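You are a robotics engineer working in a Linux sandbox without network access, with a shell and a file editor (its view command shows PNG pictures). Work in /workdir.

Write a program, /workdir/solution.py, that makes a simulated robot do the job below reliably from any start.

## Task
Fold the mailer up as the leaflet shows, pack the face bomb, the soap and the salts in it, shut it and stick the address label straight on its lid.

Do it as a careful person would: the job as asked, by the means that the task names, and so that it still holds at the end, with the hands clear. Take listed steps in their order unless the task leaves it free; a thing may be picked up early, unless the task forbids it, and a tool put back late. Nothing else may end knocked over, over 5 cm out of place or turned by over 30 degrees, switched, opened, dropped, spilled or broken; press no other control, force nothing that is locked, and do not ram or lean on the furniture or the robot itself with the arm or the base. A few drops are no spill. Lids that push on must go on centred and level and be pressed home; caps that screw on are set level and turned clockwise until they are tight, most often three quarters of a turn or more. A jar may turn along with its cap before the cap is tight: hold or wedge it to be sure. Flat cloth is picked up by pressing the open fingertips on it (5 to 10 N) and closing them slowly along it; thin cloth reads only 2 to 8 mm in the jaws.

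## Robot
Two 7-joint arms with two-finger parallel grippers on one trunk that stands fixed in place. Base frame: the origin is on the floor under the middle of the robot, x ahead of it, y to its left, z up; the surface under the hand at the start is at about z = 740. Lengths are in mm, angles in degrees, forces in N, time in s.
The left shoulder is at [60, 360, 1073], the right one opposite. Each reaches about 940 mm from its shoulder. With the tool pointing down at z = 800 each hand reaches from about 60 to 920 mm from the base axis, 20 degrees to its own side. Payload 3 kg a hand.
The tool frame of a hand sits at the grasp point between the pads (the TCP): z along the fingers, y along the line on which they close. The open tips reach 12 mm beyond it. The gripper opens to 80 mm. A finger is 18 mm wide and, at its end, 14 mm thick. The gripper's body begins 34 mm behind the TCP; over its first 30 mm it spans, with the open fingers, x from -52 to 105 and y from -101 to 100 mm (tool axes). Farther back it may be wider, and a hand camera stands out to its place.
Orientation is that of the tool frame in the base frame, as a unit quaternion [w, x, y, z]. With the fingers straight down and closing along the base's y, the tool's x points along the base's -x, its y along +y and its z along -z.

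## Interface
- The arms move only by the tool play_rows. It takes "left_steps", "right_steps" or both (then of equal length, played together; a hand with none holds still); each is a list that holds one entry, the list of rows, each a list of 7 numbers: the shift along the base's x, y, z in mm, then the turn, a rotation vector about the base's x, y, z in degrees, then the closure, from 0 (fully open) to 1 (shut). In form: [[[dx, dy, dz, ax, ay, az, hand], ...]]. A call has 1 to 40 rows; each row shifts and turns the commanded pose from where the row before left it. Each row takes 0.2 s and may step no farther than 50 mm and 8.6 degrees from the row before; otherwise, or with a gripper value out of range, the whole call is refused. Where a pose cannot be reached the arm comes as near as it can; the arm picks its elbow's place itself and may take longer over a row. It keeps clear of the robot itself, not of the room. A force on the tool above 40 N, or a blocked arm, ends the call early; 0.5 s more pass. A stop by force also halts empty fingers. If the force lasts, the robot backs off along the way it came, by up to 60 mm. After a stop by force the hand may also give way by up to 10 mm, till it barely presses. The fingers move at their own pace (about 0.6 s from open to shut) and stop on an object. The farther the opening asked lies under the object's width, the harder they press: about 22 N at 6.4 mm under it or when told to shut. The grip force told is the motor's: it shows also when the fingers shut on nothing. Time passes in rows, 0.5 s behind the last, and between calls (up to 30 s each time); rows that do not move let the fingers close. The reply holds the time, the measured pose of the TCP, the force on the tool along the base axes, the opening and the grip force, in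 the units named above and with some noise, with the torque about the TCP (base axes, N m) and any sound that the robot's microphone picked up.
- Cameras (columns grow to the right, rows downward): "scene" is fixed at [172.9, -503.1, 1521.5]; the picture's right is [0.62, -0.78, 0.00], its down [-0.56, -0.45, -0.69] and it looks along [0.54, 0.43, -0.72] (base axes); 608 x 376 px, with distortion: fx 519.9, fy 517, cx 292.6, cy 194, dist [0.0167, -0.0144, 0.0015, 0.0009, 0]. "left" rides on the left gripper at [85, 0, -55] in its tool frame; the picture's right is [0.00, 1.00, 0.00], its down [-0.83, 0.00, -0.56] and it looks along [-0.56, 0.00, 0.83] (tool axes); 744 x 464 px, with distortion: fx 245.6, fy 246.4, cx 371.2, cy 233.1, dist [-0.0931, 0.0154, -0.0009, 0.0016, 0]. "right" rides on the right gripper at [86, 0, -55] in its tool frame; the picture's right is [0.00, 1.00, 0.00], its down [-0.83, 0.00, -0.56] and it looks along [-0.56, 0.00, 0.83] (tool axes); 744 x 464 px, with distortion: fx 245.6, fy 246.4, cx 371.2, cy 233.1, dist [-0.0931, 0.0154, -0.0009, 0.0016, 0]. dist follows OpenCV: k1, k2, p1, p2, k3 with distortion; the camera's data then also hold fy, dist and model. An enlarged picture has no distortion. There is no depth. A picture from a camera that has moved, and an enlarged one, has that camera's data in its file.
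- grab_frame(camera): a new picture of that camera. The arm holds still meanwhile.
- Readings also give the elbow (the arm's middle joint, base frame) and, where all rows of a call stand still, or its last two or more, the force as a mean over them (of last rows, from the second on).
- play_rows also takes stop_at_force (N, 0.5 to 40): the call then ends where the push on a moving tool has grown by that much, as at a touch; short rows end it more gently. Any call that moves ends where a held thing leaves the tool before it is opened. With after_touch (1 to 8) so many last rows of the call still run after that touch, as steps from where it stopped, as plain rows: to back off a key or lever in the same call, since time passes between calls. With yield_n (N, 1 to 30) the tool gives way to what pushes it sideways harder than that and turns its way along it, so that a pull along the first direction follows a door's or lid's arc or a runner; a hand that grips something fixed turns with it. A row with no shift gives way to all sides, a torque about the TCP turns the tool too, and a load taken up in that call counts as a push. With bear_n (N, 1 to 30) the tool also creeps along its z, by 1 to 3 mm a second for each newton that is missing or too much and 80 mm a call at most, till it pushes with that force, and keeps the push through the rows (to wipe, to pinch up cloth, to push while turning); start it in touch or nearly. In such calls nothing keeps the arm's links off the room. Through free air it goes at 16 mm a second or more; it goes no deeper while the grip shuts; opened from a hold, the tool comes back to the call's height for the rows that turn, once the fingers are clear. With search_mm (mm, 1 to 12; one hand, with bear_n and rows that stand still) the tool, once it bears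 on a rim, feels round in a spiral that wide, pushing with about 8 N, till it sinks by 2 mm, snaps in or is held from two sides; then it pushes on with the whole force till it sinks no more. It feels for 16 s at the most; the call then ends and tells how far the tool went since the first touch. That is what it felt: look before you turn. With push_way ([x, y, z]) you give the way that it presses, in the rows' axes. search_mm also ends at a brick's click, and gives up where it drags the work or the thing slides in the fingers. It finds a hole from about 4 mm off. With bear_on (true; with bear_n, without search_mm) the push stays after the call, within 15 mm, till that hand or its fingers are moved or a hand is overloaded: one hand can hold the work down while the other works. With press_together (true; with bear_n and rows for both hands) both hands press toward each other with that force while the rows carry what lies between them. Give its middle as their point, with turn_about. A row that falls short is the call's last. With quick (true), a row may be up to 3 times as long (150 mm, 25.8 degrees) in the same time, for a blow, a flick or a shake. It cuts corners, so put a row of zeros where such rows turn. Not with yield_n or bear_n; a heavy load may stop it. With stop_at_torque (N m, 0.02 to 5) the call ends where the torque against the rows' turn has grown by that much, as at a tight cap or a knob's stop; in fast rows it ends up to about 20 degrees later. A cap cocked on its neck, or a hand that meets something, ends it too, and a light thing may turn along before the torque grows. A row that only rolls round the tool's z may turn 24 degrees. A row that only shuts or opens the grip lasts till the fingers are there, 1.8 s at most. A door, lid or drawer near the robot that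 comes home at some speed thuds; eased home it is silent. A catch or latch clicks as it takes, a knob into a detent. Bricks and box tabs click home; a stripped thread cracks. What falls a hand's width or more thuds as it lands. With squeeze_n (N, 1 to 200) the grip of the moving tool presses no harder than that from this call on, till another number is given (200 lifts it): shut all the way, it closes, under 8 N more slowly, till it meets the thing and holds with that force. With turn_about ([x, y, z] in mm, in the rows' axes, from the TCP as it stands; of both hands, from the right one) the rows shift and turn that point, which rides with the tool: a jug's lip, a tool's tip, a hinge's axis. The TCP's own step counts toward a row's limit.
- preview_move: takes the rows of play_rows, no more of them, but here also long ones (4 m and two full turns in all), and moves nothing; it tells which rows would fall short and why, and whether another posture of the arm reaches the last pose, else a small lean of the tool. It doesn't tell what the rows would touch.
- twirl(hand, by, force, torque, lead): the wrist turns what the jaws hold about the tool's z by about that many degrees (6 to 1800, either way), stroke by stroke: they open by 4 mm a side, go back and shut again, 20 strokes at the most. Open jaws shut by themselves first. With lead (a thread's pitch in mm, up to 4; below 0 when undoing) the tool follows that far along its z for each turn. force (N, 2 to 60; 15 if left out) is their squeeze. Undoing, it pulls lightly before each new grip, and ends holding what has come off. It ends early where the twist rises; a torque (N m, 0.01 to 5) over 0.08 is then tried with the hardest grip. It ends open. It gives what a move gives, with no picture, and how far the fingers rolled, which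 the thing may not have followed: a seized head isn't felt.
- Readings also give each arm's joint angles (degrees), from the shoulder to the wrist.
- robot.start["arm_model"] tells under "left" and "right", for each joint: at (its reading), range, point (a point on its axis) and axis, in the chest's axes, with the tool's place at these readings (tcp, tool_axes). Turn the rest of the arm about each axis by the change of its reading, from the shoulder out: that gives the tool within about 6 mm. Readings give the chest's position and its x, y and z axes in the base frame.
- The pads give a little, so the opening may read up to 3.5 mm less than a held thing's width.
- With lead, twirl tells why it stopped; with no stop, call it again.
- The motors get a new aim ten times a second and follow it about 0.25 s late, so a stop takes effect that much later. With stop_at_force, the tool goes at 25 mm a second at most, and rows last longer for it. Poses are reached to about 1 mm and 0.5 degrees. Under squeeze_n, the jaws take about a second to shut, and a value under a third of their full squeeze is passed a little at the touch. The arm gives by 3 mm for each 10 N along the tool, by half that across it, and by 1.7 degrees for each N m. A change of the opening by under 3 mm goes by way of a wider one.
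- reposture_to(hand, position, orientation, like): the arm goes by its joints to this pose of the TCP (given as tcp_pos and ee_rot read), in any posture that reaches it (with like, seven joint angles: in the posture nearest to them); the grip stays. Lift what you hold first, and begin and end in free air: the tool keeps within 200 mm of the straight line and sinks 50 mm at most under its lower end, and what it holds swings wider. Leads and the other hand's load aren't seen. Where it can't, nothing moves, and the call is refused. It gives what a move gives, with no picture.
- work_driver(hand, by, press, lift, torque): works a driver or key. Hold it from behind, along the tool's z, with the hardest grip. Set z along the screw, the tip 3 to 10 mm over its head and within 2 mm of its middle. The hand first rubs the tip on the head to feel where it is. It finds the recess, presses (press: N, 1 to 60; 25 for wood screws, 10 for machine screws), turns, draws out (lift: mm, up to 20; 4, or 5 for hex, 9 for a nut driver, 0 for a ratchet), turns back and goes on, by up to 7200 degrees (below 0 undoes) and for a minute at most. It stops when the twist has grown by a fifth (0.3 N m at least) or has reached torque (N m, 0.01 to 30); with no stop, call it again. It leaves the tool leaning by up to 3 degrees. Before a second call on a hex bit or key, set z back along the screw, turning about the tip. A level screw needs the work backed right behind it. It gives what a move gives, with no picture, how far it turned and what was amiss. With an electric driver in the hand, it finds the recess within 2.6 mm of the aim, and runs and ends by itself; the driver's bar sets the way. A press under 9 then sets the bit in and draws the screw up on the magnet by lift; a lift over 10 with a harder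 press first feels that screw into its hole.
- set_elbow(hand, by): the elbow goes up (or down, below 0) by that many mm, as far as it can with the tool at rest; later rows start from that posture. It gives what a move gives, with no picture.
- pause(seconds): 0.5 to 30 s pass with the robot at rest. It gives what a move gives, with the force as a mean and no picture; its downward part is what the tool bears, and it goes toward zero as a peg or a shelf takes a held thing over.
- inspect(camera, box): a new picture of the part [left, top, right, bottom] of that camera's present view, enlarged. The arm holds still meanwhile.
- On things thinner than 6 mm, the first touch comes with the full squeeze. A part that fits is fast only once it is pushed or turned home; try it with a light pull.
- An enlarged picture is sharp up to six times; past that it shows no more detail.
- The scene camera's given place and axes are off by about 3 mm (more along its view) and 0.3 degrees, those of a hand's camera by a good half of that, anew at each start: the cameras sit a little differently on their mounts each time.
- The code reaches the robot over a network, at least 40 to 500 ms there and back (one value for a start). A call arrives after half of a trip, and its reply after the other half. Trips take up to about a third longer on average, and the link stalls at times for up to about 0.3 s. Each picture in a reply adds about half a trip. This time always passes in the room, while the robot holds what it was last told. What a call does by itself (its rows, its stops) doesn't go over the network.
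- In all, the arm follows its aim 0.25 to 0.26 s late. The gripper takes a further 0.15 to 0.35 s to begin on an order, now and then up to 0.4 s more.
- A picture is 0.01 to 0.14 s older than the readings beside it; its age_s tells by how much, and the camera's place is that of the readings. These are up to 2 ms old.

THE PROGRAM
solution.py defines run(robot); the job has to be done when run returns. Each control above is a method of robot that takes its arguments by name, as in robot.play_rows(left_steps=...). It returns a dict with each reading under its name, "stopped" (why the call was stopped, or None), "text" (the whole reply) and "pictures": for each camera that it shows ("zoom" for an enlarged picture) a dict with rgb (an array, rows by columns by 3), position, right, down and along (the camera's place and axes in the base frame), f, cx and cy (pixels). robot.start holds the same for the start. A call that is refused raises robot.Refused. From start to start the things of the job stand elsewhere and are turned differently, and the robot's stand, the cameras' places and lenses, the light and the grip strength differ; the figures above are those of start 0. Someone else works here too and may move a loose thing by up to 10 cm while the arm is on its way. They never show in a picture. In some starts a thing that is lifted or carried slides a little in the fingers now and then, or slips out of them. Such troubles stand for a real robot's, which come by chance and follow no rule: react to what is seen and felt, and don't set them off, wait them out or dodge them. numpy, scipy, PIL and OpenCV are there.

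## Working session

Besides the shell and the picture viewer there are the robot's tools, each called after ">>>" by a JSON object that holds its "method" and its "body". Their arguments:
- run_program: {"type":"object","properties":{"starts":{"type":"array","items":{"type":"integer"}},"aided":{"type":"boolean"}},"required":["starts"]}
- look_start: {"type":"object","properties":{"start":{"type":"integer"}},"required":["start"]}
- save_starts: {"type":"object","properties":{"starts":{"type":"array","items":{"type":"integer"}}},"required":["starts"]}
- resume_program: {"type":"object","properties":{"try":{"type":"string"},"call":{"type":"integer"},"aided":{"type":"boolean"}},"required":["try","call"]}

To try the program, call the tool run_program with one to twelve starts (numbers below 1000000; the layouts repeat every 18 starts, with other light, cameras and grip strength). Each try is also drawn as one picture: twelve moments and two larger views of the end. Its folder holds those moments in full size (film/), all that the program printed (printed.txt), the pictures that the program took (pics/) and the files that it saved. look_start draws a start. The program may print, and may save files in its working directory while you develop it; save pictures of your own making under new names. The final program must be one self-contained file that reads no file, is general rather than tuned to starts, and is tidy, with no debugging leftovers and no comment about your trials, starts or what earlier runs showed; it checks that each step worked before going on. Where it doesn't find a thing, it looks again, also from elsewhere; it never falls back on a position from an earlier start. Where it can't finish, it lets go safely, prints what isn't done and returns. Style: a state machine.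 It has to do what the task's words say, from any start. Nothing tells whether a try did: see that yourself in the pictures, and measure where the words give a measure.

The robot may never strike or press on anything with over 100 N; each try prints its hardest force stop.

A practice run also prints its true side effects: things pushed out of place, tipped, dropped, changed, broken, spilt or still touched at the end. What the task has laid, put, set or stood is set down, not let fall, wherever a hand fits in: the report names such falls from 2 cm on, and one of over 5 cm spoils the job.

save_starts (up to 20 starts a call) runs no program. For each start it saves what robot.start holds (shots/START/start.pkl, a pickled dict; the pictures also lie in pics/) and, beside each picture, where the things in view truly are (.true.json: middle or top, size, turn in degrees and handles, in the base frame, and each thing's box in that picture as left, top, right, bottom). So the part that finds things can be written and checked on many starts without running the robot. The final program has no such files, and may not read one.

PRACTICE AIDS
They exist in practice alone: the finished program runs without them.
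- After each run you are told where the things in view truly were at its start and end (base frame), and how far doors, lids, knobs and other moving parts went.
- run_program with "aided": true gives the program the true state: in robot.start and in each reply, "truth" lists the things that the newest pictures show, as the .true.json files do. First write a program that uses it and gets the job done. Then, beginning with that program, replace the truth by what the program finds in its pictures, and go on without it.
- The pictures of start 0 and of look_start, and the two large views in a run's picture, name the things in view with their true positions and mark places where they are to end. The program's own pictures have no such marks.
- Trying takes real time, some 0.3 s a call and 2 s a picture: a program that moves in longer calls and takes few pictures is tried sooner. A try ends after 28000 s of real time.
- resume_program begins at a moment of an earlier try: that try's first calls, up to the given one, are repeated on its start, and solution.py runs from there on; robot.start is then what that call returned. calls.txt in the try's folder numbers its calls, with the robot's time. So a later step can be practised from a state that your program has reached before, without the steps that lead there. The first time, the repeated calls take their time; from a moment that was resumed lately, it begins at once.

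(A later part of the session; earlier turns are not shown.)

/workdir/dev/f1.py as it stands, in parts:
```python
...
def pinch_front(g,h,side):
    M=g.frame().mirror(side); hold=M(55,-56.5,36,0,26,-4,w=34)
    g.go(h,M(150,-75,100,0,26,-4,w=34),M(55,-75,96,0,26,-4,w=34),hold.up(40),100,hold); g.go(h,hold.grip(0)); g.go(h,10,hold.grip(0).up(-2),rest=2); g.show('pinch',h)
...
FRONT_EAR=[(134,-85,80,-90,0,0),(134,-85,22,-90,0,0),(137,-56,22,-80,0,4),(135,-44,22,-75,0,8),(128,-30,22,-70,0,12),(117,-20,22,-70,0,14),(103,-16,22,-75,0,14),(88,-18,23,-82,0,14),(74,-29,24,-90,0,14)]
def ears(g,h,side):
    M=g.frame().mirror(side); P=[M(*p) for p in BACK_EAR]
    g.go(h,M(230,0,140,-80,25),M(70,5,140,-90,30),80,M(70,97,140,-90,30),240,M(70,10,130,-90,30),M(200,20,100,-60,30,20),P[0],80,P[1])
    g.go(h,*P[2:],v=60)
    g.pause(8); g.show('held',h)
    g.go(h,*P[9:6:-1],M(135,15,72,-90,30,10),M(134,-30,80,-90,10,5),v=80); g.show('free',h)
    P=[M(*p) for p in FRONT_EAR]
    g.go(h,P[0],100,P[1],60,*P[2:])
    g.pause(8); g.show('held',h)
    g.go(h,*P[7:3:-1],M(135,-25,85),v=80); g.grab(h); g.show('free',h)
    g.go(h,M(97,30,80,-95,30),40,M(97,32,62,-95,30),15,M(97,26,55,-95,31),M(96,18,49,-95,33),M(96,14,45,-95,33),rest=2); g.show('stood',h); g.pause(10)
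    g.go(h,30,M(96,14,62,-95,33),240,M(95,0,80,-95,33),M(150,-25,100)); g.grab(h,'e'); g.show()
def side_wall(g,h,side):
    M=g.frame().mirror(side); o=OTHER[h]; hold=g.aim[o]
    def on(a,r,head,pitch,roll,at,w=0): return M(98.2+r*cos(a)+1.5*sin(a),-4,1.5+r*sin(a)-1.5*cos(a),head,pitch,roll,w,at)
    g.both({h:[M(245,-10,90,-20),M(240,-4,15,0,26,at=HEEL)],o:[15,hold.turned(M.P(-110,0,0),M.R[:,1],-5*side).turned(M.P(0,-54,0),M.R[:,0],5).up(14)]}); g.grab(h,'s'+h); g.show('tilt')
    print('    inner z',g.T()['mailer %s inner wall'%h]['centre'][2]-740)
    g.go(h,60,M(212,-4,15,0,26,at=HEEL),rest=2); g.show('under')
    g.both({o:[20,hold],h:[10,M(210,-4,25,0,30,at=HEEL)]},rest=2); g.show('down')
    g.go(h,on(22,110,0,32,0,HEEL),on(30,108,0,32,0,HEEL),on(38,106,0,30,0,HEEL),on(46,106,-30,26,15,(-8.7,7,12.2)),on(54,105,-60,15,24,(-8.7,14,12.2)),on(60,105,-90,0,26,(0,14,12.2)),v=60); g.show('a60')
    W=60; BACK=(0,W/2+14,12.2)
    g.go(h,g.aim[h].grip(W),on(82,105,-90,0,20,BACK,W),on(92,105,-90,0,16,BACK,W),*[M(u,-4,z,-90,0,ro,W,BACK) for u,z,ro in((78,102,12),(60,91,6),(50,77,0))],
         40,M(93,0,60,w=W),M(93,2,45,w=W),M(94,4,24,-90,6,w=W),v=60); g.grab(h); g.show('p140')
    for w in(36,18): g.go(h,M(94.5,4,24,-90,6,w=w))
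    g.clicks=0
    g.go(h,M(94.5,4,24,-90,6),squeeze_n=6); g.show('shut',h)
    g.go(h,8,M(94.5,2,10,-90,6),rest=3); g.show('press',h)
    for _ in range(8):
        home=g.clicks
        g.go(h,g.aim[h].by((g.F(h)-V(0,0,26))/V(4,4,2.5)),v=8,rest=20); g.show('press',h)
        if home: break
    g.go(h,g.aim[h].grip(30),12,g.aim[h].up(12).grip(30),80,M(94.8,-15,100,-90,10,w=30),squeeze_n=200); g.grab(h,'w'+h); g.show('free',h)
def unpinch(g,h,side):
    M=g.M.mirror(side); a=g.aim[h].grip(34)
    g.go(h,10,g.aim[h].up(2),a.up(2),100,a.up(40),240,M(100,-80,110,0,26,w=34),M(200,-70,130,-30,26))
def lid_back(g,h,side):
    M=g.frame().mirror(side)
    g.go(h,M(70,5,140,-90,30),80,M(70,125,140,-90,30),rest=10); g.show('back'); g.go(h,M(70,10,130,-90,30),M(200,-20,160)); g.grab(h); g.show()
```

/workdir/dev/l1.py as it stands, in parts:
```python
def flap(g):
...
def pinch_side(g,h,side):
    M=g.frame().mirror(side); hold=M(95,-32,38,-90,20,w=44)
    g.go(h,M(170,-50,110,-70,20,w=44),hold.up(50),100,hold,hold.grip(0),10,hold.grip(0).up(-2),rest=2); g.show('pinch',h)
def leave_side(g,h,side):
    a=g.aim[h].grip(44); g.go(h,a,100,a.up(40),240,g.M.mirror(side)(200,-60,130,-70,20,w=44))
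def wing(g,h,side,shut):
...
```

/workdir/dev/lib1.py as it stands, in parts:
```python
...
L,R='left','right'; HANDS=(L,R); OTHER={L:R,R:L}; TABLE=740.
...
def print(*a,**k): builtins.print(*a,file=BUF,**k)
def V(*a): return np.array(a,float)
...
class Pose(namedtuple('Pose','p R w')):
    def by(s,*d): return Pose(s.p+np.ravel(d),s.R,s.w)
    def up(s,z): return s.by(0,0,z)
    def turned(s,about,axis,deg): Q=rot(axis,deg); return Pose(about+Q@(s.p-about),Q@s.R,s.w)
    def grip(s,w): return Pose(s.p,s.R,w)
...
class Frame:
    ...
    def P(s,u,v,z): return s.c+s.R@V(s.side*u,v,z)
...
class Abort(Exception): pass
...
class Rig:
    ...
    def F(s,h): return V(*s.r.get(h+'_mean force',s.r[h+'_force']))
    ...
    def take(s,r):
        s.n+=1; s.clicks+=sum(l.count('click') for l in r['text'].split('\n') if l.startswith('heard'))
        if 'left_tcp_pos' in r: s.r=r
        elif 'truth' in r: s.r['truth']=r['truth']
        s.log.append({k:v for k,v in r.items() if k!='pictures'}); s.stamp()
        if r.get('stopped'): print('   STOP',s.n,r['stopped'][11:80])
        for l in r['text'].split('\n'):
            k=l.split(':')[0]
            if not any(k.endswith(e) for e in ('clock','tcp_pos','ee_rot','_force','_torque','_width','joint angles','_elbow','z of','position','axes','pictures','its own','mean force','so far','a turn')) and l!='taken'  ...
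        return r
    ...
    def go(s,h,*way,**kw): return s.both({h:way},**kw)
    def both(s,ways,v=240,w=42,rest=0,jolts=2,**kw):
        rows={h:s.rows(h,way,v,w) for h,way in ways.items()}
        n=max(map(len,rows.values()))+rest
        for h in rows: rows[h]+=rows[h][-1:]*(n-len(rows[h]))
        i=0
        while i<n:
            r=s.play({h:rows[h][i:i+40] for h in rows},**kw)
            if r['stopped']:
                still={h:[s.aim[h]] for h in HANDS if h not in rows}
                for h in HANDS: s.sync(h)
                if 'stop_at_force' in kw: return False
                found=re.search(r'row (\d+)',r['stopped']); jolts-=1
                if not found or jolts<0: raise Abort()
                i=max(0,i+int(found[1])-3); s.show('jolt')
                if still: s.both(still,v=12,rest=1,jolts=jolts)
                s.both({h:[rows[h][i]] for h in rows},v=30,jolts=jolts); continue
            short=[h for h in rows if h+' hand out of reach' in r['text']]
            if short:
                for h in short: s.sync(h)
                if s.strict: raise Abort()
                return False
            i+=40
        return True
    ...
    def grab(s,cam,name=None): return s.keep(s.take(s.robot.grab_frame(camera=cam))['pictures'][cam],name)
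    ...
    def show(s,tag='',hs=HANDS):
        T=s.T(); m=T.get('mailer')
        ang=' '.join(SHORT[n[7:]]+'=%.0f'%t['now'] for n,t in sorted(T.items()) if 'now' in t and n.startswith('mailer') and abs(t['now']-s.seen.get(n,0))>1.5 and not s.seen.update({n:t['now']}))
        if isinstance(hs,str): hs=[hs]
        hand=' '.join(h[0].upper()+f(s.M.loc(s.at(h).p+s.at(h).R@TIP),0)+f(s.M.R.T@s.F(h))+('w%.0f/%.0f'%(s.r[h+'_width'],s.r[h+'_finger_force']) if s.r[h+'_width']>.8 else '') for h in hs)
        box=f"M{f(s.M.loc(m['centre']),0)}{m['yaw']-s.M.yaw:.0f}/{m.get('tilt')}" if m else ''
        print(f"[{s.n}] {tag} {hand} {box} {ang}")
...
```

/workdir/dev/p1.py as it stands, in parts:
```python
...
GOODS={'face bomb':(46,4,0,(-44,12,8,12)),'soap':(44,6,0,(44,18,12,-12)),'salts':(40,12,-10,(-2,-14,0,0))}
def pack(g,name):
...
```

```bash
cd /workdir; cat runs/038_start17/out.txt | cut -c1-200 | head -70; echo; cat runs/039_start17/out.txt | cut -c1-200 | head -24; echo; cat runs/037_start17/out.txt | cut -c1-200 | head -24;  echo; cat runs/036_start17/out.txt | cut -c1-200 | head -24
```

```text
[70] tilt L(-58,-56,59)(0.8,0.5,-0.3)w3/41 R(245,-7,12)(-0.9,0.1,0.2) M(0,0,18)0/9 B=80 F=79 feL=-11 oL=2 lid=11 beR=90 feR=92
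    inner z 32.0
[71] under L(-58,-56,58)(-2.6,-0.2,-0.5)w3/41 R(219,-7,12)(2.4,0.3,-0.2) M(-1,-0,18)0/9 B=80 F=79 feL=-11 oL=2 lid=11 beR=90 feR=92
[72] down L(-55,-55,39)(0.1,-0.8,7.1)w3/41 R(217,-7,21)(0.7,0.2,-0.2) M(0,0,2)-1/0 B=79 F=87 feL=-11 lid=11 beR=90 feR=92 iR=5 oR=11 tR=6
[73] a60 L(-55,-55,39)(0.6,0.3,7.0)w3/42 R(164,-6,87)(1.5,-0.8,-0.1) M(-1,2,2)0/0 B=78 F=86 feL=-11 lid=11 beR=90 feR=92 iR=4 oR=55 tR=6
[75] p140 L(-55,-55,39)(-0.8,-0.4,7.8)w3/41 R(93,2,25)(-1.4,1.3,-0.1)w61/1 M(-0,1,1)0/0 B=79 F=86 feL=-11 lid=11 beR=89 feR=92 iR=76 oR=88 tR=68
   STOP 78 stopped in row 1 (right hand): the held thing left the tool; the commanded pose is now the measured 
[78] jolt L(-55,-55,39)(2.3,-0.2,7.7)w3/41 R(94,2,24)(-3.8,-0.6,-0.2)w11/11 M(-0,1,2)0/0 B=80 F=86 feL=-11 lid=11 beR=90 feR=90 iR=113 oR=90 tR=63
   STOP 80 stopped in row 1 (right hand): the held thing left the tool; the commanded pose is now the measured 
[80] jolt L(-55,-55,39)(0.1,0.0,0.0)w3/42 R(95,2,25)(-0.3,0.4,-0.8)w9/3 M(-0,1,2)0/0 B=81 F=86 feL=-11 lid=11 beR=90 feR=90 iR=118 oR=90 tR=61
[84] shut L(-55,-55,39)(2.7,-1.7,12.9)w3/41 R(94,4,24)(-0.1,-0.8,2.2)w9/2 M(-0,2,2)0/0 B=81 F=86 feL=-11 lid=11 beR=90 feR=90 iR=118 oR=90 tR=61
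[85] press L(-55,-55,39)(2.2,-1.6,11.7)w3/41 R(95,3,19)(2.5,-3.3,22.1)w9/4 M(-0,2,1)0/0 B=82 F=86 feL=-11 lid=11 beR=90 feR=90 iR=113 oR=90 tR=66
[86] press L(-55,-55,39)(2.2,-1.1,11.7)w3/41 R(94,3,18)(0.9,-2.1,23.4)w10/4 M(-0,2,1)0/0 B=82 F=86 feL=-11 lid=11 beR=90 feR=90 iR=108 oR=90 tR=71
[87] press L(-55,-55,38)(2.1,-1.2,11.5)w3/41 R(94,4,17)(0.2,-1.5,21.4)w10/6 M(-1,2,1)0/0 B=83 F=86 feL=-11 lid=11 beR=90 feR=90 iR=101 oR=90 tR=79
   STOP 88 stopped in row 5 (right hand): the held thing left the tool; the commanded pose is now the measured 
[88] jolt L(-55,-55,38)(0.1,-0.3,2.4)w3/41 R(95,3,17)(-1.4,0.0,0.4)w10/3 M(-0,1,2)0/0 B=83 F=86 feL=-11 lid=11 beR=90 feR=90 iR=101 oR=90 tR=79
[92] free L(-55,-55,38)(0.1,-1.2,9.5)w3/41 R(95,-14,99)(-0.3,-0.7,1.0)w30/0 M(-0,1,2)-1/0 B=83 F=86 feL=-11 lid=11 beR=89 feR=90 iR=103 oR=90 tR=76
[93]  L(-200,-70,129)(-0.2,0.2,0.1) R(95,-14,99)(1.1,-0.2,1.1)w30/0 M(-0,2,1)0/0 B=83 F=86 feL=-11 lid=11 beR=89 feR=90 iR=103 oR=90 tR=76
[96] pinch R(55,-55,36)(-0.6,-1.1,5.6)w3/41 M(2,3,2)-2/0 B=83 F=86 feL=-11 lid=11 beR=90 feR=90 iR=104 oR=90 tR=76
[99] held L(-69,40,36)(-0.0,-0.5,0.1) M(1,0,2)0/0 B=82 F=86 beL=168 feL=-11 beR=90 feR=90 iR=106 oR=90 tR=73
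[100] free L(-135,-29,81)(-0.3,0.3,-0.9) M(0,-1,2)0/0 B=82 F=86 beL=100 feL=-11 beR=90 feR=90 iR=106 oR=90 tR=73
[102] held L(-75,-29,24)(-0.2,0.6,0.2) M(0,-2,2)1/0 B=82 F=86 beL=100 feL=150 beR=90 feR=90 iR=106 oR=90 tR=73
[104] free L(-136,-24,86)(0.1,-0.3,-0.7) M(0,-1,2)1/0 F=86 beL=100 feL=88 beR=90 feR=90 iR=106 oR=90 tR=73
[105] stood L(-96,16,49)(-0.0,2.2,8.4) M(0,-1,1)1/0 F=86 beL=99 feL=88 feR=90 iR=107 oR=90 tR=72
[108]  L(-150,-24,100)(-0.8,0.6,1.6) R(55,-57,35)(-1.0,0.5,2.2)w3/41 M(0,-1,2)0/0 F=86 beL=98 feL=88 beR=90 feR=90 iR=107 oR=90 tR=72
[110] tilt L(-247,-4,11)(0.8,-0.0,2.0) R(58,-55,56)(-0.9,1.0,-0.5)w3/41 M(-0,1,22)0/6 F=82 beR=90 feR=90 iR=107 oR=90 tR=72
    inner z 37.0
[111] under L(-220,-2,11)(-0.6,-0.6,2.8) R(58,-55,56)(0.1,0.1,-0.6)w3/41 M(1,0,22)0/6 F=82 beR=90 feR=90 iR=107 oR=90 tR=72
[112] down L(-218,-2,20)(-1.2,-0.1,-0.4) R(56,-55,35)(1.1,-0.3,4.2)w3/41 M(1,0,2)0/0 F=86 iL=5 oL=10 tL=6 beR=90 feR=90 iR=107 oR=90 tR=72
[113] a60 L(-165,-1,85)(-0.3,-0.4,-1.0) R(56,-55,35)(0.8,0.8,6.8)w3/41 M(2,1,2)0/0 F=86 iL=5 oL=54 tL=6 beR=90 feR=90 iR=107 oR=90 tR=72
[115] p140 L(-94,6,23)(1.2,-0.5,0.6)w60/1 R(56,-55,35)(0.6,-0.8,4.9)w3/41 M(1,0,1)0/0 F=86 beL=90 feL=89 iL=47 oL=89 tL=98 feR=90 iR=107 oR=90 tR=72
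   STOP 118 stopped in row 1 (left hand): the held thing left the tool; the commanded pose is now the measured o
[118] jolt L(-96,6,26)(2.6,-1.5,5.5)w9/10 R(54,-56,35)(-5.2,0.5,5.8)w3/41 M(-1,-0,2)0/0 F=86 beL=90 feL=90 iL=106 oL=90 tL=74 feR=90 iR=107 oR=90 tR=72
   > 120 heard: click, click
[121] shut L(-95,5,25)(-1.7,2.4,1.9)w10/3 R(56,-56,35)(0.9,-1.7,1.7)w3/41 M(0,-1,1)1/0 F=86 beL=90 feL=90 iL=100 oL=90 tL=80 feR=90 iR=107 oR=90 tR=72
   STOP 122 stopped in row 2 (left hand): the held thing left the tool; the commanded pose is now the measured o
[122] jolt L(-95,4,24)(0.4,0.2,0.3)w10/3 R(56,-56,35)(-0.8,-0.6,0.2)w3/41 M(0,-1,2)1/0 F=86 beL=90 feL=90 iL=100 oL=90 tL=81 feR=90 iR=107 oR=90 tR=72
[125] press L(-95,4,16)(-3.6,-0.8,17.4)w10/3 R(55,-56,35)(2.0,-0.7,-0.2)w3/41 M(0,-1,2)1/0 F=86 beL=90 feL=90 iL=93 oL=90 tL=87 beR=90 feR=90 iR=107 oR=90 tR=72
   STOP 126 stopped in row 4 (left hand): the held thing left the tool; the commanded pose is now the measured o
[126] jolt L(-95,4,16)(-2.3,-1.8,22.5)w10/3 R(55,-56,35)(1.6,-0.1,-0.8)w3/41 M(0,-1,2)1/0 F=86 beL=90 feL=90 iL=91 oL=90 tL=90 beR=90 feR=90 iR=107 oR=90 tR=72
[129] press L(-95,4,16)(-2.4,-0.4,21.5)w10/3 R(55,-57,35)(-0.2,0.3,2.6)w3/41 M(0,-1,2)0/0 F=86 beL=90 feL=89 iL=90 oL=90 tL=91 beR=90 feR=90 iR=107 oR=90 tR=72
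   STOP 130 stopped in row 15 (left hand): the held thing left the tool; the commanded pose is now the measured 
[130] jolt L(-95,4,16)(-1.0,-2.2,24.0)w9/3 R(55,-57,35)(-0.0,0.0,2.5)w3/41 M(0,-1,2)0/0 F=86 beL=90 feL=89 iL=89 oL=90 tL=91 beR=90 feR=90 iR=107 oR=90 tR=72
[133] press L(-95,5,16)(-1.8,-2.1,23.8)w9/3 R(55,-57,34)(1.5,0.2,2.7)w3/41 M(0,-1,1)0/0 F=86 beL=90 feL=90 iL=89 oL=90 tL=91 beR=90 feR=90 iR=107 oR=90 tR=72
[135] free L(-95,-15,100)(-0.3,1.2,-0.6)w30/0 R(55,-56,34)(-0.4,0.5,0.1)w3/41 M(-1,-1,2)1/0 F=86 feL=89 iL=89 oL=90 tL=90 feR=90 iR=107 oR=90 tR=72
[136] back L(-71,125,141)(0.2,-2.2,-0.1) R(55,-55,35)(-0.3,3.0,2.7)w3/41 M(2,3,2)-2/0 B=84 F=85 lid=-32 beR=89 feR=89 iR=92 oR=86 tR=47
[138]  L(-200,-20,160)(0.1,0.5,0.2) R(55,-56,34)(0.5,-1.0,0.1)w3/41 M(1,0,2)-1/0 B=84 F=86 tL=90 beR=89 feR=89 iR=91 oR=86 tR=48
[143] grip L(-260,-91,8)(0.2,0.2,0.1)w44/41 M(0,0,1)0/0 beL=89 feL=89 iL=89 oL=90 tL=90 iR=70 tR=45
[144] up L(-260,-91,97)(-0.7,-0.4,0.2)w44/42 M(0,0,1)0/0 beL=89 feL=89 iL=89 oL=90 tL=90 iR=70 tR=45
[145] above L(-45,13,25)(-0.1,0.7,-0.8)w44/41 M(0,0,1)0/0 B=84 F=86 beL=89 feL=89 iL=89 oL=90 tL=90 lid=-14 beR=86
   STOP 146 stopped in row 6 (left hand): the force on the tool changed by as much as was asked; the commanded p
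[146] down L(-45,13,11)(0.5,-0.1,1.3)w44/41 M(0,0,1)0/0 B=84 F=86 beL=89 feL=89 iL=89 oL=90 tL=90 lid=-14 beR=86
[147] open L(-44,13,12)(0.8,0.0,2.3)w52/0 M(-2,-0,1)0/0 B=84 F=86 beL=89 feL=89 iL=89 oL=90 tL=90 lid=-14 beR=86
[149]  L(-20,-50,170)(0.2,-0.4,-0.8)w80/0 R(275,-68,199)(0.3,0.9,-0.7) M(-2,-0,1)0/0 B=84 F=86 feL=89 iL=89 oL=90 tL=90 lid=-14 iR=70
     face bomb (-46,12,15) 0
     soap (-272,-8,14) 0
     salts (-287,75,15) 0
[152] grip L(-273,-8,10)(0.0,-0.2,0.1)w41/40 M(0,0,1)0/0 beL=89 feL=89 iL=89 oL=90 tL=90 iR=70 tR=45
[153] up L(-272,-9,98)(-0.1,1.0,-1.3)w41/41 M(0,0,1)0/0 beL=89 feL=89 iL=89 oL=90 tL=90 iR=70 tR=45
[154] above L(44,18,27)(0.3,-0.2,0.5)w41/40 M(0,0,1)0/0 B=84 F=86 iL=89 lid=-14 beR=86 feR=89 iR=70 oR=49 tR=45
   STOP 155 stopped in row 6 (left hand): the force on the tool changed by as much as was asked; the commanded p
[155] down L(44,18,13)(-0.1,-0.1,0.0)w41/41 M(-0,1,1)0/0 B=84 F=86 iL=89 lid=-14 beR=86 feR=89 iR=74 oR=47 tR=46
[156] open L(44,18,13)(-0.0,-0.0,0.3)w49/0 M(1,1,1)0/0 B=84 F=86 iL=89 lid=-14 beR=86 feR=89 iR=74 oR=46 tR=46
[158]  L(-20,-50,168)(0.5,0.3,-0.2)w80/0 R(276,-69,199)(-0.2,-0.9,0.5) M(1,1,1)0/0 B=84 F=86 feL=89 iL=89 oL=90 tL=90 lid=-14 iR=70
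     face bomb (-46,12,15) 0
     soap (44,17,13) 0
     salts (-288,74,15) 0
[161] grip L(-286,64,14)(-0.3,-0.3,0.1)w39/41 M(0,0,1)0/0 beL=89 feL=89 iL=89 oL=90 tL=90 iR=70 tR=45
[162] up L(-287,65,105)(1.1,-0.0,-0.4)w39/41 M(0,0,1)0/0 beL=89 feL=89 iL=89 oL=90 tL=90 iR=70 tR=45
[163] above L(-1,-15,27)(0.1,1.0,0.1)w39/41 M(0,0,1)0/0 B=84 F=86 beL=89 feL=89 iL=89 oL=90 tL=90 beR=86 feR=89 iR=70

[70] tilt L(-58,-59,55)(0.7,1.0,-0.7)w3/41 R(247,-7,12)(-0.3,0.1,-0.5) M(1,0,18)-1/7 B=81 F=76 feL=-11 oL=2 lid=11 beR=90 feR=92
    inner z 36.0
[71] under L(-58,-59,55)(-0.1,-0.2,-0.0)w3/41 R(219,-7,12)(-0.7,-0.0,0.5) M(1,0,18)-1/7 
[72] down L(-55,-56,39)(-0.9,-1.5,8.0)w3/41 R(218,-6,21)(1.2,0.2,-0.7) M(0,0,2)0/0 F=86 oL=1 iR=5 oR=10 tR=6
[73] a60 L(-56,-55,39)(-1.3,-0.9,9.3)w3/41 R(164,-6,86)(1.5,-0.2,-0.6) M(-1,3,2)0/0 B=78 oR=50 tR=14
[75] p140 L(-55,-55,39)(0.2,-0.4,7.0)w3/41 R(93,2,25)(-0.6,-0.7,1.6)w61/0 M(-0,2,1)0/0 iR=79 oR=88 tR=65
[78] shut R(94,2,26)(-2.0,0.0,1.4)w15/6 M(1,1,1)-1/0 B=79 feR=89 iR=112 oR=90 tR=58
[79] press R(94,2,19)(2.6,-2.8,19.3)w15/5 M(1,1,1)-1/0 iR=111 tR=62
[80] press R(94,2,18)(1.7,-0.2,22.9)w15/6 M(1,1,1)-1/0 B=81 iR=104 tR=69
[81] press R(94,2,18)(2.2,-0.8,25.2)w15/6 M(1,1,1)-1/0 iR=100 tR=72
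[82] press R(93,2,18)(0.2,0.6,25.0)w15/6 M(1,1,1)0/0 
[83] press R(94,2,18)(-1.4,2.8,24.3)w15/6 M(1,1,1)0/0 
[84] press R(93,2,18)(0.3,-1.4,27.7)w15/5 M(1,1,1)0/0 
[85] press R(93,2,18)(0.1,-1.0,25.5)w15/6 M(1,1,1)0/0 
[86] press R(93,2,18)(-1.3,0.1,26.9)w15/5 M(1,1,1)0/0 
[87] press R(93,2,18)(0.5,-1.0,25.6)w15/6 M(1,1,1)0/0 
[89] free R(95,-16,100)(-0.7,-1.1,0.7)w30/0 M(1,1,2)-1/0 beR=88 iR=64 oR=51 tR=43
[90]  L(-199,-71,132)(0.0,-0.2,-0.2) R(95,-15,100)(0.2,0.1,-0.4)w30/0 M(1,1,1)0/0 
[93] pinch R(54,-58,34)(-0.0,-0.2,3.2)w3/41 M(1,-1,2)-2/0 iR=69 oR=45 tR=46
[96] held L(-68,39,39)(-2.0,-0.3,-0.3) M(2,3,2)-1/0 B=60 beL=144 wgL=116
[97] free L(-133,-31,83)(-0.1,-0.8,-0.3) M(0,0,2)0/0 B=65 beL=85 wgL=68
[99] held L(-74,-28,26)(-0.2,0.6,0.1) M(0,0,2)1/0 B=67 feL=152
[101] free L(-134,-24,86)(-0.7,-0.8,-0.7) M(-0,1,2)0/0 feL=89
[102] stood L(-96,14,48)(0.4,-2.0,2.7) M(1,2,1)0/0 wgL=45

[88] w R(95,-6,22)(0.6,0.5,0.2)w9/17 M(-0,2,2)0/0 B=82 F=86 feL=-11 lid=11 beR=90 feR=90 iR=112 oR=90 tR=68
[89] z19 R(94,-6,19)(1.1,-0.2,1.3)w9/2 M(-0,2,2)0/0 B=82 F=86 feL=-11 beR=90 feR=90 iR=111 oR=90 tR=68
[90] z16 R(94,-6,18)(1.8,-1.2,4.0)w10/2 M(-0,2,1)0/0 B=82 F=86 feL=-11 beR=90 feR=90 iR=111 oR=90 tR=69
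[91] z13 R(94,-6,18)(2.4,-2.7,9.2)w10/3 M(-0,2,1)0/0 B=82 F=86 feL=-11 beR=90 feR=90 iR=110 oR=90 tR=70
[92] z10 R(94,-6,17)(4.0,-5.1,15.8)w10/4 M(-1,2,1)0/0 B=82 F=86 feL=-11 beR=90 feR=90 iR=107 oR=90 tR=72
[93] z8 R(94,-5,17)(4.9,-6.7,20.5)w10/5 M(-1,2,1)0/0 B=83 F=86 feL=-11 beR=90 feR=90 iR=102 oR=90 tR=77
   > 95 heard: click, click
[95] wait R(94,-5,17)(4.6,-5.9,19.3)w10/5 M(-1,2,1)0/0 B=83 F=86 feL=-11 lid=11 beR=90 feR=90 iR=99 oR=90 tR=80
[96] up R(94,-6,21)(2.1,-0.1,-2.1)w10/2 M(-1,2,3)0/1 B=83 F=87 feL=-11 lid=11 beR=90 feR=90 iR=100 oR=90 tR=79
[97] open R(95,-5,22)(-0.1,0.2,-0.0)w40/0 M(-0,1,2)-1/1 B=83 F=87 feL=-11 lid=11 beR=89 feR=90 iR=100 oR=90 tR=79
[99] free L(-54,-55,38)(1.9,-0.6,7.1)w3/41 R(95,-18,99)(0.8,0.3,-0.1)w40/0 M(1,1,2)-1/1 B=83 F=87 feL=-11 lid=11 beR=89 feR=90 iR=100 oR=90 tR=79

[70] tilt L(-60,-55,44)(1.1,0.7,3.5)w3/41 R(246,-7,12)(-0.9,0.1,-0.1) M(-3,1,10)0/4 B=82 F=86 feL=-11 oL=3 tL=2 lid=11 beR=90 feR=92
[71] under L(-62,-56,42)(-4.6,-0.3,1.2)w3/41 R(219,-7,12)(4.7,0.7,0.2) M(-6,1,8)0/3 B=82 F=87 feL=-11 oL=3 lid=11 beR=90 feR=92 oR=2
[72] down L(-57,-55,39)(-5.4,-0.6,7.8)w3/41 R(216,-6,21)(3.6,-0.3,0.6) M(-2,1,1)0/0 B=82 F=87 feL=-11 lid=11 beR=90 feR=92 iR=9 oR=7 tR=9
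[73] a38 L(-57,-55,39)(-3.9,-0.6,8.1)w3/42 R(190,-7,61)(2.7,-0.3,0.5) M(-2,1,1)0/0 B=82 F=87 feL=-11 beR=90 feR=92 iR=12 oR=27 tR=14
[74] a60 L(-55,-55,39)(-1.1,-0.3,7.9)w3/41 R(164,-7,86)(1.3,0.9,-0.8) M(-1,2,2)0/0 B=81 F=86 feL=-11 beR=90 feR=92 iR=5 oR=54 tR=7
[76] open L(-55,-55,39)(-1.9,-0.8,9.0)w3/42 R(164,-7,87)(0.8,-0.5,0.1)w60/0 M(-1,2,2)0/0 F=86 feL=-11 beR=90 feR=92 iR=5 oR=71 tR=7
[77] a90 L(-55,-55,39)(-2.3,-1.7,12.8)w3/41 R(138,-7,95)(0.4,0.2,1.3)w60/0 M(-1,1,2)0/0 F=86 feL=-11 beR=90 feR=92 iR=5 oR=88 tR=6
[79] p70 L(-55,-55,39)(-1.4,0.2,8.3)w3/41 R(94,-6,79)(2.5,0.2,1.6)w60/0 M(-1,2,2)0/0 B=81 F=86 feL=-11 lid=11 beR=91 feR=93 iR=12 oR=91 tR=59
[80] p115 L(-55,-55,39)(-1.1,-0.1,7.3)w3/42 R(93,-6,47)(-0.1,-0.9,3.2)w60/0 M(-1,2,1)0/0 B=82 F=86 feL=-11 lid=11 beR=90 feR=92 iR=50 oR=90 tR=70
[82] p140 L(-55,-55,39)(-1.7,-1.4,9.9)w3/42 R(93,-6,23)(-2.0,0.6,0.8)w60/1 M(-0,2,2)0/0 B=82 F=86 feL=-11 lid=11 beR=90 feR=92 iR=74 oR=90 tR=72
[83] w44 L(-55,-55,38)(-0.4,-0.2,8.4)w3/41 R(94,-7,22)(-1.1,-0.2,0.5)w44/1 M(-0,1,2)-1/0 B=82 F=86 feL=-11 lid=11 beR=89 feR=90 iR=83 oR=88 tR=72
[84] w30 L(-55,-55,38)(-0.5,-0.4,8.6)w3/41 R(93,-7,23)(-1.4,-0.1,0.2)w30/1 M(-0,1,2)-1/0 B=82 F=86 feL=-11 lid=11 beR=89 feR=90 iR=91 oR=89 tR=72
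[85] w20 L(-54,-55,38)(0.1,-0.0,8.4)w3/41 R(93,-6,22)(-1.8,-0.4,0.4)w20/0 M(-0,1,2)-1/0 B=82 F=86 feL=-11 lid=11 beR=89 feR=90 iR=97 oR=89 tR=72
[86] w14 L(-54,-55,38)(-0.1,-0.1,8.4)w3/41 R(94,-6,22)(0.0,0.2,0.7)w13/2 M(-0,1,2)0/0 B=82 F=86 feL=-11 lid=11 beR=90 feR=90 iR=106 oR=90 tR=69
[87] w8 L(-55,-55,38)(-0.6,-0.4,8.5)w3/41 R(95,-6,22)(2.4,0.9,0.5)w9/19 M(-0,1,2)0/0 B=82 F=86 feL=-11 lid=11 beR=90 feR=90 iR=111 oR=90 tR=69
[88] w0 L(-55,-55,38)(-0.7,-0.5,8.6)w3/41 R(95,-6,22)(2.9,1.1,0.4)w9/41 M(-0,1,2)0/0 B=82 F=86 feL=-11 lid=11 beR=90 feR=90 iR=112 oR=90 tR=68
[90] open L(-55,-55,38)(-0.9,-0.3,8.6)w3/40 R(93,-6,23)(0.3,-0.1,0.5)w40/0 M(-0,1,2)0/0 B=82 F=86 feL=-11 lid=11 beR=89 feR=89 iR=96 oR=88 tR=61
[92] free L(-55,-55,38)(-0.9,0.5,5.7)w3/41 R(95,-18,100)(0.1,0.5,-0.7)w40/0 M(-0,1,2)-1/0 B=82 F=86 feL=-11 lid=11 beR=86 feR=89 iR=64 oR=51 tR=41
```

```bash
cd /workdir; cat runs/030_start17/out.txt | cut -c1-170 | tail -14; echo; cat runs/035_start17/out.txt | cut -c1-170 | head -12; tail -3 runs/039_start17/calls.txt | cut -c1-150; sed -n '60,70p' runs/039_start17/calls.txt | cut -c1-100; ls runs/039_start17 runs/039_start17/film
```

```text
[27] in2.1 L(0,-7,4)(0.8,-3.1,18.0)w70/0 R(49,277,3)(-0.1,4.0,0.1) M(0,0,1)0/0 F=87 feL=-11 feR=-11
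[28] z26 L(0,-8,4)(0.4,-4.0,18.6)w70/0 R(50,275,24)(-0.8,7.0,0.7) M(0,-1,1)-1/0 B=4 F=87 feL=-11 lid=4 feR=-11
[29] a30 L(0,-8,4)(0.5,-3.8,17.4)w70/0 R(49,249,104)(-0.2,4.2,0.9) M(0,-1,1)-1/0 B=16 F=87 feL=-11 lid=14 feR=-11 flap=5
[30] a70 L(0,-8,4)(-0.0,-2.9,17.2)w70/0 R(50,138,199)(-1.1,1.9,2.7) M(-1,-1,1)0/0 B=45 F=87 feL=-11 lid=30 feR=-11 flap=5
[31] free L(0,-7,4)(0.5,-3.8,17.9)w70/0 R(120,239,222)(0.2,-0.4,-0.3) M(0,-1,1)-1/0 B=16 F=87 feL=-11 lid=10 feR=-11
[37] hold L(-174,1,6)(1.1,0.2,27.0)w66/1 M(2,-1,2)0/0 B=15 F=87 feL=-11 lid=10 feR=-11
[38]  L(-176,1,6)(1.1,0.2,27.0)w66/1 R(119,239,222)(0.4,0.1,0.2) M(0,0,2)0/0 B=15 F=87 feL=-11 lid=10 feR=-11
[40] a90 L(-176,1,6)(-0.2,0.3,26.8)w66/0 R(20,63,202)(1.0,0.6,0.5) M(-1,-2,3)-1/1 B=68 F=86 feL=-11 lid=28 flap=4
[41] a120 L(-176,1,6)(0.6,-2.5,29.1)w66/0 R(-1,-43,167)(1.2,0.7,1.2) M(-1,-2,2)-1/0 B=102 F=86 feL=-11 lid=25 flap=3
[42] slid L(-176,1,6)(-0.4,-2.0,28.0)w66/0 R(1,17,75)(-0.2,0.8,2.7) M(-1,-2,2)-1/0 B=112 F=86 feL=-11 lid=19
[44] over L(-176,1,6)(-0.5,-2.0,27.9)w66/0 R(-0,-11,51)(2.5,2.0,5.3) M(-1,-2,1)-1/0 B=138 F=86 beL=-4 feL=-11 lid=19
[45] held L(-176,1,6)(-0.6,-2.1,27.8)w66/0 R(-0,-12,50)(1.3,1.5,3.3) M(-1,-2,2)-1/0 B=139 F=86 beL=-7 feL=-11 lid=19
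   > 46 right hand out of reach, approached as far as the arm can: row 8 (row 8: the arm is stretched; short by 9.0 mm and 0.0 degrees)
[46] ABORT L(-176,1,6)(-0.4,-2.1,27.8)w66/0 R(1,75,84)(-0.2,-0.2,-0.5) M(-1,-2,2)-1/0 B=83 feL=-11 lid=13

[53]  L(-55,-56,39)(2.2,0.4,6.0)w3/41 R(138,99,36)(0.3,-0.3,-0.4) M(0,-1,2)0/0 F=86 feL=-11
[55]  R(138,37,37)(0.1,0.7,0.3) M(0,-1,3)-1/1 F=88 feL=-11 beR=40 feR=-11
[57]  R(109,17,38)(1.1,0.0,0.4) M(-1,1,2)0/0 B=81 F=86 feL=-11 beR=90 feR=-11
[59]  R(69,37,38)(0.5,-0.1,-0.2) M(-1,1,2)0/0 B=72 F=86 feL=-11 lid=11 beR=153 feR=-11
[60] held R(69,37,38)(0.3,-0.4,0.3) M(-1,-0,2)0/0 B=70 F=86 feL=-11 lid=11 beR=152 feR=-11
[61] free R(135,-32,81)(-0.3,0.1,-0.2) M(0,0,2)0/0 F=86 feL=-11 beR=90 feR=-11
[63] held R(74,-31,24)(0.3,0.6,0.1) M(0,-1,2)-1/0 B=70 F=87 feL=-11 beR=90 feR=156
[65] free R(134,-27,86)(0.8,-1.1,-0.3) M(0,0,2)0/0 B=70 F=86 feL=-11 beR=90 feR=92
[66] stood R(95,11,47)(0.2,-0.4,0.9) M(0,0,1)0/0 B=90 F=86 feL=-11 lid=11 beR=91 feR=92
[69]  L(-55,-56,39)(0.5,-1.0,6.7)w3/41 R(150,-27,102)(0.2,0.2,-0.4) M(0,0,2)0/0 B=82 F=86 feL=-11 beR=90 feR=92
[72] in2.1 L(-56,-56,39)(-2.1,-0.6,6.5)w3/41 R(228,-4,1)(4.3,0.4,2.0) M(-1,-0,2)0/0 B=82 F=87 feL=-11 lid=11 beR=90 feR=92
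[73] z26 L(-55,-56,39)(0.8,-0.9,7.5)w3/41 R(223,-5,21)(-0.3,-1.2,-0.3) M(0,0,2)0/0 B=81 F=86 feL=-11 lid=11 beR=90 feR=92
204 566.6 s play_rows
205 567.8 s play_rows
206 568.9 s play_rows
60 170.3 s pause
61 173.1 s play_rows
62 177.7 s play_rows
63 186.3 s pause
64 188.7 s play_rows
65 188.8 s grab_frame
66 193.2 s play_rows
67 203.8 s pause
68 206.2 s play_rows
69 209.5 s play_rows
70 209.6 s grab_frame
runs/039_start17:
S.pkl
box face bomb.png
box salts.png
box soap.png
calls.txt
e.png
f0.png
f1.png
f2.png
film
film.png
g0left.png
g1left.png
g2left.png
out.txt
pics
printed.txt
sleft.png
solution.py
sright.png
tray face bomb.png
tray salts.png
tray soap.png
wleft.png
wright.png

runs/039_start17/film:
00_204s.png
01_230s.png
02_245s.png
03_273s.png
04_306s.png
05_344s.png
06_364s.png
07_412s.png
08_459s.png
09_511s.png
10_540s.png
11_569s.png
```

```bash
cd /workdir/dev; python3 - <<'E'
s=open('f1.py').read()
a=s.index("    for w in(36,18): g.go(h,M(94.5"); b=s.index("def unpinch")
s=s[:a]+'''    g.clicks=0
    for w in(36,18,9.5): g.go(h,M(94.5,4,24,-90,6,w=w))
    g.show('shut',h)
    g.go(h,8,M(94.5,2,10,-90,6,w=9.5),rest=3); g.show('press',h)
    for _ in range(10):
        home=g.clicks
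        g.go(h,g.aim[h].by((g.F(h)-V(0,0,26))/V(4,4,2.5)),v=8,rest=20); g.show('press',h)
        if home: break
    else: raise Abort()
    g.go(h,g.aim[h].grip(30),12,g.aim[h].up(12).grip(30),80,M(94.8,-15,100,-90,10,w=30)); g.grab(h,'w'+h); g.show('free',h)
'''+s[b:]
s=s.replace(".turned(M.P(0,-54,0),M.R[:,0],5).up(14)]",".turned(M.P(0,-54,0),M.R[:,0],2).up(10)]")
open('f1.py','w').write(s)
s=open('lib1.py').read()
s=s.replace("""                found=re.search(r'row (\\d+)',r['stopped']); jolts-=1
""","""                found=re.search(r'row (\\d+)',r['stopped']); jolts-=.25 if 'held thing' in r['stopped'] else 1.5
""")
s=s.replace("if r.get('stopped'): print","if r.get('stopped') and 'held thing' not in r['stopped'] and 'as was asked' not in r['stopped']: print")
s=s.replace("s.show('jolt')","'held thing' in r['stopped'] or s.show('jolt')")
open('lib1.py','w').write(s)
E
cat > m.py <<'E'
def main(g):
    side_wall(g,R,1); lid_back(g,R,1); unpinch(g,L,-1); g.show(); pinch_front(g,R,1); ears(g,L,-1); side_wall(g,L,-1); unpinch(g,R,1)
    g.go(R,g.M(280,-60,200))
    for n in GOODS: pack(g,n)
    print('LID'); flap(g); pinch_side(g,R,1); wing(g,L,-1,20); leave_side(g,R,1)
E
./mk lib1.py f1.py p1.py l1.py m.py @35:68; grep -n "jolts-=" ../solution.py
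```

```text
035_start17 68 206.2
88:                found=re.search(r'row (\d+)',r['stopped']); jolts-=.25 if 'held thing' in r['stopped'] else 1.5
```

>>> {"method": "resume_program", "body": {"try": "035_start17", "call": 68, "aided": true}}

```text
start 17: the program ran to its end; ended at 278 s after 33 calls; force stops 0; side effects: order box front is still touched; picture: runs/040_start17/film.png
truly, at the start (base frame, mm): mailer middle [548.0, -18.0, 741.0], turned -97.0 degrees; face bomb middle [472.0, 265.0, 756.0], turned -139.0 degrees; mailer inside top [552.0, -18.0, 743.0], turned -97.0 degrees; soap middle [556.0, 278.0, 754.0], turned -81.0 degrees; salts middle [640.0, 292.0, 755.0], turned -81.0 degrees; address label middle [600.0, -459.0, 815.0], turned -70.0 degrees; mailer right wall top middle [530.0, -177.0, 741.0], turned to 0.0 degrees (shut 90.0, open 0.0); mailer right inner wall middle [526.0, -208.0, 741.0], turned to 0.0 degrees (shut 90.0, open 0.0); mailer right outer wall middle [533.0, -144.0, 741.0], turned to -0.0 degrees (shut 90.0, open 0.0); mailer right front ear middle [453.0, -126.0, 741.0], turned to -0.0 degrees (shut 90.0, open 0.0); mailer right back ear middle [616.0, -145.0, 741.0], turned to 0.0 degrees (shut 90.0, open 0.0); mailer right lid wing middle [700.0, -144.0, 741.0], turned to 0.0 degrees (shut 90.0, open 0.0); mailer front wall middle [466.0, -8.0, 741.0], turned to 0.0 degrees (shut 90.0, open 0.0); mailer back wall middle [631.0, -27.0, 741.0], turned to -0.0 degrees (shut 90.0, open 0.0); order pan middle [556.0, 278.0, 745.0], turned -81.0 degrees; mailer lid middle [712.0, -37.0, 741.0], turned to -0.0 degrees (shut 90.0, open 0.0)
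truly, at the end (base frame, mm): mailer middle [548.0, -18.0, 742.0], turned -94.0 degrees; face bomb middle [472.0, 265.0, 756.0], turned -139.0 degrees; mailer inside top [552.0, -18.0, 743.0], turned -94.0 degrees; address label middle [600.0, -459.0, 815.0], turned -70.0 degrees; mailer right front ear middle [508.0, -110.0, 771.0], turned to 89.4 degrees (shut 90.0, open 0.0); mailer front wall middle [492.0, -13.0, 770.0], turned to 86.3 degrees (shut 90.0, open 0.0); mailer right inner wall middle [541.0, -109.0, 772.0], turned to 97.5 degrees (shut 90.0, open 0.0); mailer right wall top middle [540.0, -113.0, 800.0], turned to 81.8 degrees (shut 90.0, open 0.0); mailer right outer wall middle [540.0, -116.0, 771.0], turned to 89.5 degrees (shut 90.0, open 0.0); mailer left lid wing middle [637.0, 84.0, 849.0], turned to -0.0 degrees (shut 90.0, open 0.0); mailer right back ear middle [574.0, -115.0, 772.0], turned to 89.8 degrees (shut 90.0, open 0.0); mailer back wall middle [605.0, -22.0, 770.0], turned to 82.7 degrees (shut 90.0, open 0.0); mailer lid middle [628.0, -24.0, 848.0], turned to -13.9 degrees (shut 90.0, open 0.0); mailer left back ear middle [615.0, 96.0, 769.0], turned to -0.6 degrees (shut 90.0, open 0.0); mailer left front ear middle [497.0, 105.0, 769.0], turned to -11.2 degrees (shut 90.0, open 0.0); mailer tuck flap middle [656.0, -26.0, 920.0], turned to -1.1 degrees (shut 90.0, open 0.0)
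truly, parts that move: mailer right wall top turns from 90 (shut) to 0 (open) degrees: 0 at the start, 0 to 82.2 on the way, 81.8 at the end; mailer right inner wall turns from 90 (shut) to 0 (open) degrees: 0 at the start, 0 to 118.6 on the way, 97.5 at the end; mailer right outer wall turns from 90 (shut) to 0 (open) degrees: -0 at the start, -0 to 90.4 on the way, 89.5 at the end; mailer right front ear turns from 90 (shut) to 0 (open) degrees: -0 at the start, -0 to 91.9 on the way, 89.4 at the end; mailer right back ear turns from 90 (shut) to 0 (open) degrees: 0 at the start, 0 to 90.4 on the way, 89.8 at the end; mailer right lid wing turns from 90 (shut) to 0 (open) degrees: 0 at the start, -0.5 to 0 on the way, -0.4 at the end; mailer front wall turns from 90 (shut) to 0 (open) degrees: 0 at the start, 0 to 86.5 on the way, 86.3 at the end; mailer back wall turns from 90 (shut) to 0 (open) degrees: -0 at the start, -0 to 83.1 on the way, 82.7 at the end
```

```bash
cd /workdir; N=120 ./last | cut -c1-150
```

```text
/workdir/runs/040_start17
[70] tilt L(-58,-57,52)(0.8,0.9,-0.5)w3/41 R(247,-6,11)(-0.2,0.3,-0.4) M(0,0,16)0/6 B=81 F=81 feL=-11 oL=2 lid=11 beR=90 feR=92
    inner z 33.0
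[71] under L(-58,-57,51)(-1.5,-0.1,-0.4)w3/41 R(219,-7,12)(0.6,0.2,0.6) M(0,0,16)0/6 
[72] down L(-55,-56,39)(0.1,-1.4,5.7)w3/41 R(217,-6,22)(1.0,0.4,-0.7) M(0,0,2)-1/0 F=86 oL=1 iR=5 oR=11 tR=6
[73] a60 L(-56,-55,39)(-1.1,-0.5,5.4)w3/41 R(163,-5,87)(0.3,-0.4,-0.3) M(-2,3,2)1/0 B=79 oR=53 tR=10
[75] p140 L(-55,-55,39)(-1.2,-1.1,7.3)w3/41 R(92,1,25)(-1.3,-1.0,1.2)w61/1 M(-1,1,1)0/0 iR=75 oR=88 tR=69
[78] shut R(94,2,25)(-0.5,0.6,0.3)w11/10 M(0,0,2)0/0 feR=90 iR=113 oR=90 tR=64
[82] press R(94,3,18)(6.0,-5.4,20.2)w10/5 M(-0,1,1)0/0 B=82 tR=66
[86] press R(95,3,17)(2.0,-0.8,21.7)w10/5 M(-0,1,1)0/0 iR=101 tR=79
   > 87 heard: click, click
[87] press R(95,3,17)(-0.2,-2.5,24.7)w10/5 M(-0,1,1)0/0 iR=99 tR=81
[91] press R(95,3,17)(0.7,-0.4,24.2)w10/4 M(-0,1,1)0/0 B=83
[93] free R(96,-14,99)(0.9,0.0,-0.3)w30/0 M(-0,2,2)0/0 iR=97
[94] back L(-55,-55,38)(0.6,1.6,8.1)w3/41 R(72,126,140)(0.5,-1.3,1.2) M(-1,3,1)1/0 lid=-32
[96]  L(-55,-55,38)(-0.7,-1.4,10.3)w3/41 R(200,-21,160)(0.9,0.2,0.1) M(-0,1,1)0/0 lid=-14
[97]  L(-200,-71,130)(0.8,0.1,0.2) R(201,-21,159)(0.0,-0.6,-0.9) M(-0,1,1)0/0 
[100] pinch R(56,-58,35)(0.2,-0.4,4.6)w3/41 M(1,0,2)-1/0 
   > 101 left hand out of reach, approached as far as the arm can: row 10 (row 10: the arm would meet the other arm; short by 24.0 mm and 2.0 degrees)
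[101] ABORT L(-94,6,141)(-0.2,0.4,-0.6) R(56,-57,34)(-1.5,-0.5,6.2)w3/41 M(0,0,2)0/0 
```

```bash
cd /workdir/dev; python3 - <<'E'
s=open('f1.py').read()
s=s.replace("""    g.go(h,M(230,0,140,-80,25),M(70,5,140,-90,30),80,M(70,97,140,-90,30),240,M(70,10,130,-90,30),M(200,20,100,-60,30,20),P[0],80,P[1])
""","""    g.go(h,M(230,0,140,-80,25))
    if first: g.go(h,M(70,5,140,-90,30,10),80,M(70,97,140,-90,30,10),240,M(70,10,130,-90,30,10))
    g.go(h,M(200,20,100,-60,30,20),P[0],80,P[1])
""").replace("def ears(g,h,side):","def ears(g,h,side,first=False):")
open('f1.py','w').write(s)
E
./mk lib1.py f1.py p1.py l1.py m.py @35:68
```

```text
035_start17 68 206.2
```

>>> {"method": "resume_program", "body": {"try": "035_start17", "call": 68, "aided": true}}

```text
start 17: the program ran to its end; ended at 427 s after 91 calls; force stops 2, the hardest at 40 N; side effects: none; picture: runs/041_start17/film.png
truly, at the start (base frame, mm): mailer middle [548.0, -18.0, 741.0], turned -97.0 degrees; face bomb middle [472.0, 265.0, 756.0], turned -139.0 degrees; mailer inside top [552.0, -18.0, 743.0], turned -97.0 degrees; soap middle [556.0, 278.0, 754.0], turned -81.0 degrees; salts middle [640.0, 292.0, 755.0], turned -81.0 degrees; address label middle [600.0, -459.0, 815.0], turned -70.0 degrees; mailer right wall top middle [530.0, -177.0, 741.0], turned to 0.0 degrees (shut 90.0, open 0.0); mailer right inner wall middle [526.0, -208.0, 741.0], turned to 0.0 degrees (shut 90.0, open 0.0); mailer right outer wall middle [533.0, -144.0, 741.0], turned to -0.0 degrees (shut 90.0, open 0.0); mailer right front ear middle [453.0, -126.0, 741.0], turned to -0.0 degrees (shut 90.0, open 0.0); mailer right back ear middle [616.0, -145.0, 741.0], turned to 0.0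 degrees (shut 90.0, open 0.0); mailer right lid wing middle [700.0, -144.0, 741.0], turned to 0.0 degrees (shut 90.0, open 0.0); mailer front wall middle [466.0, -8.0, 741.0], turned to 0.0 degrees (shut 90.0, open 0.0); mailer back wall middle [631.0, -27.0, 741.0], turned to -0.0 degrees (shut 90.0, open 0.0); order pan middle [556.0, 278.0, 745.0], turned -81.0 degrees; mailer lid middle [712.0, -37.0, 741.0], turned to -0.0 degrees (shut 90.0, open 0.0)
truly, at the end (base frame, mm): mailer middle [556.0, -18.0, 741.0], turned -93.0 degrees; face bomb middle [571.0, 32.0, 755.0], turned -155.0 degrees; mailer inside top [560.0, -18.0, 743.0], turned -93.0 degrees; soap middle [568.0, -63.0, 753.0], turned -97.0 degrees; salts middle [551.0, -16.0, 754.0], turned -93.0 degrees; address label middle [600.0, -459.0, 815.0], turned -70.0 degrees; mailer right front ear middle [520.0, -111.0, 770.0], turned to 89.5 degrees (shut 90.0, open 0.0); mailer right wall top middle [552.0, -113.0, 800.0], turned to 81.1 degrees (shut 90.0, open 0.0); mailer front wall middle [501.0, -15.0, 770.0], turned to 86.6 degrees (shut 90.0, open 0.0); mailer right inner wall middle [552.0, -109.0, 772.0], turned to 98.1 degrees (shut 90.0, open 0.0); mailer right outer wall middle [552.0, -116.0, 771.0], turned to 89.6 degrees (shut 90.0, open 0.0); mailer tuck flap middle [636.0, -21.0, 927.0], turned to -0.9 degrees (shut 90.0, open 0.0); mailer lid middle [620.0, -21.0, 851.0], turned to -13.1 degrees (shut 90.0, open 0.0); mailer right lid wing middle [615.0, -129.0, 851.0], turned to -0.4 degrees (shut 90.0, open 0.0); mailer left wall top middle [561.0, 77.0, 800.0], turned to 89.5 degrees (shut 90.0, open 0.0); mailer back wall middle [610.0, -20.0, 771.0], turned to 91.2 degrees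 (shut 90.0, open 0.0)
truly, parts that move: mailer right wall top turns from 90 (shut) to 0 (open) degrees: 0 at the start, 0 to 81.7 on the way, 81.1 at the end; mailer right inner wall turns from 90 (shut) to 0 (open) degrees: 0 at the start, 0 to 117.6 on the way, 98.1 at the end; mailer right outer wall turns from 90 (shut) to 0 (open) degrees: -0 at the start, -0 to 90.3 on the way, 89.6 at the end; mailer right front ear turns from 90 (shut) to 0 (open) degrees: -0 at the start, -0 to 91.9 on the way, 89.5 at the end; mailer right back ear turns from 90 (shut) to 0 (open) degrees: 0 at the start, 0 to 90.4 on the way, 89.5 at the end; mailer right lid wing turns from 90 (shut) to 0 (open) degrees: 0 at the start, -0.5 to 0 on the way, -0.4 at the end; mailer front wall turns from 90 (shut) to 0 (open) degrees: 0 at the start, 0 to 86.9 on the way, 86.6 at the end; mailer back wall turns from 90 (shut) to 0 (open) degrees: -0 at the start, -0 to 91.3 on the way, 91.2 at the end
```

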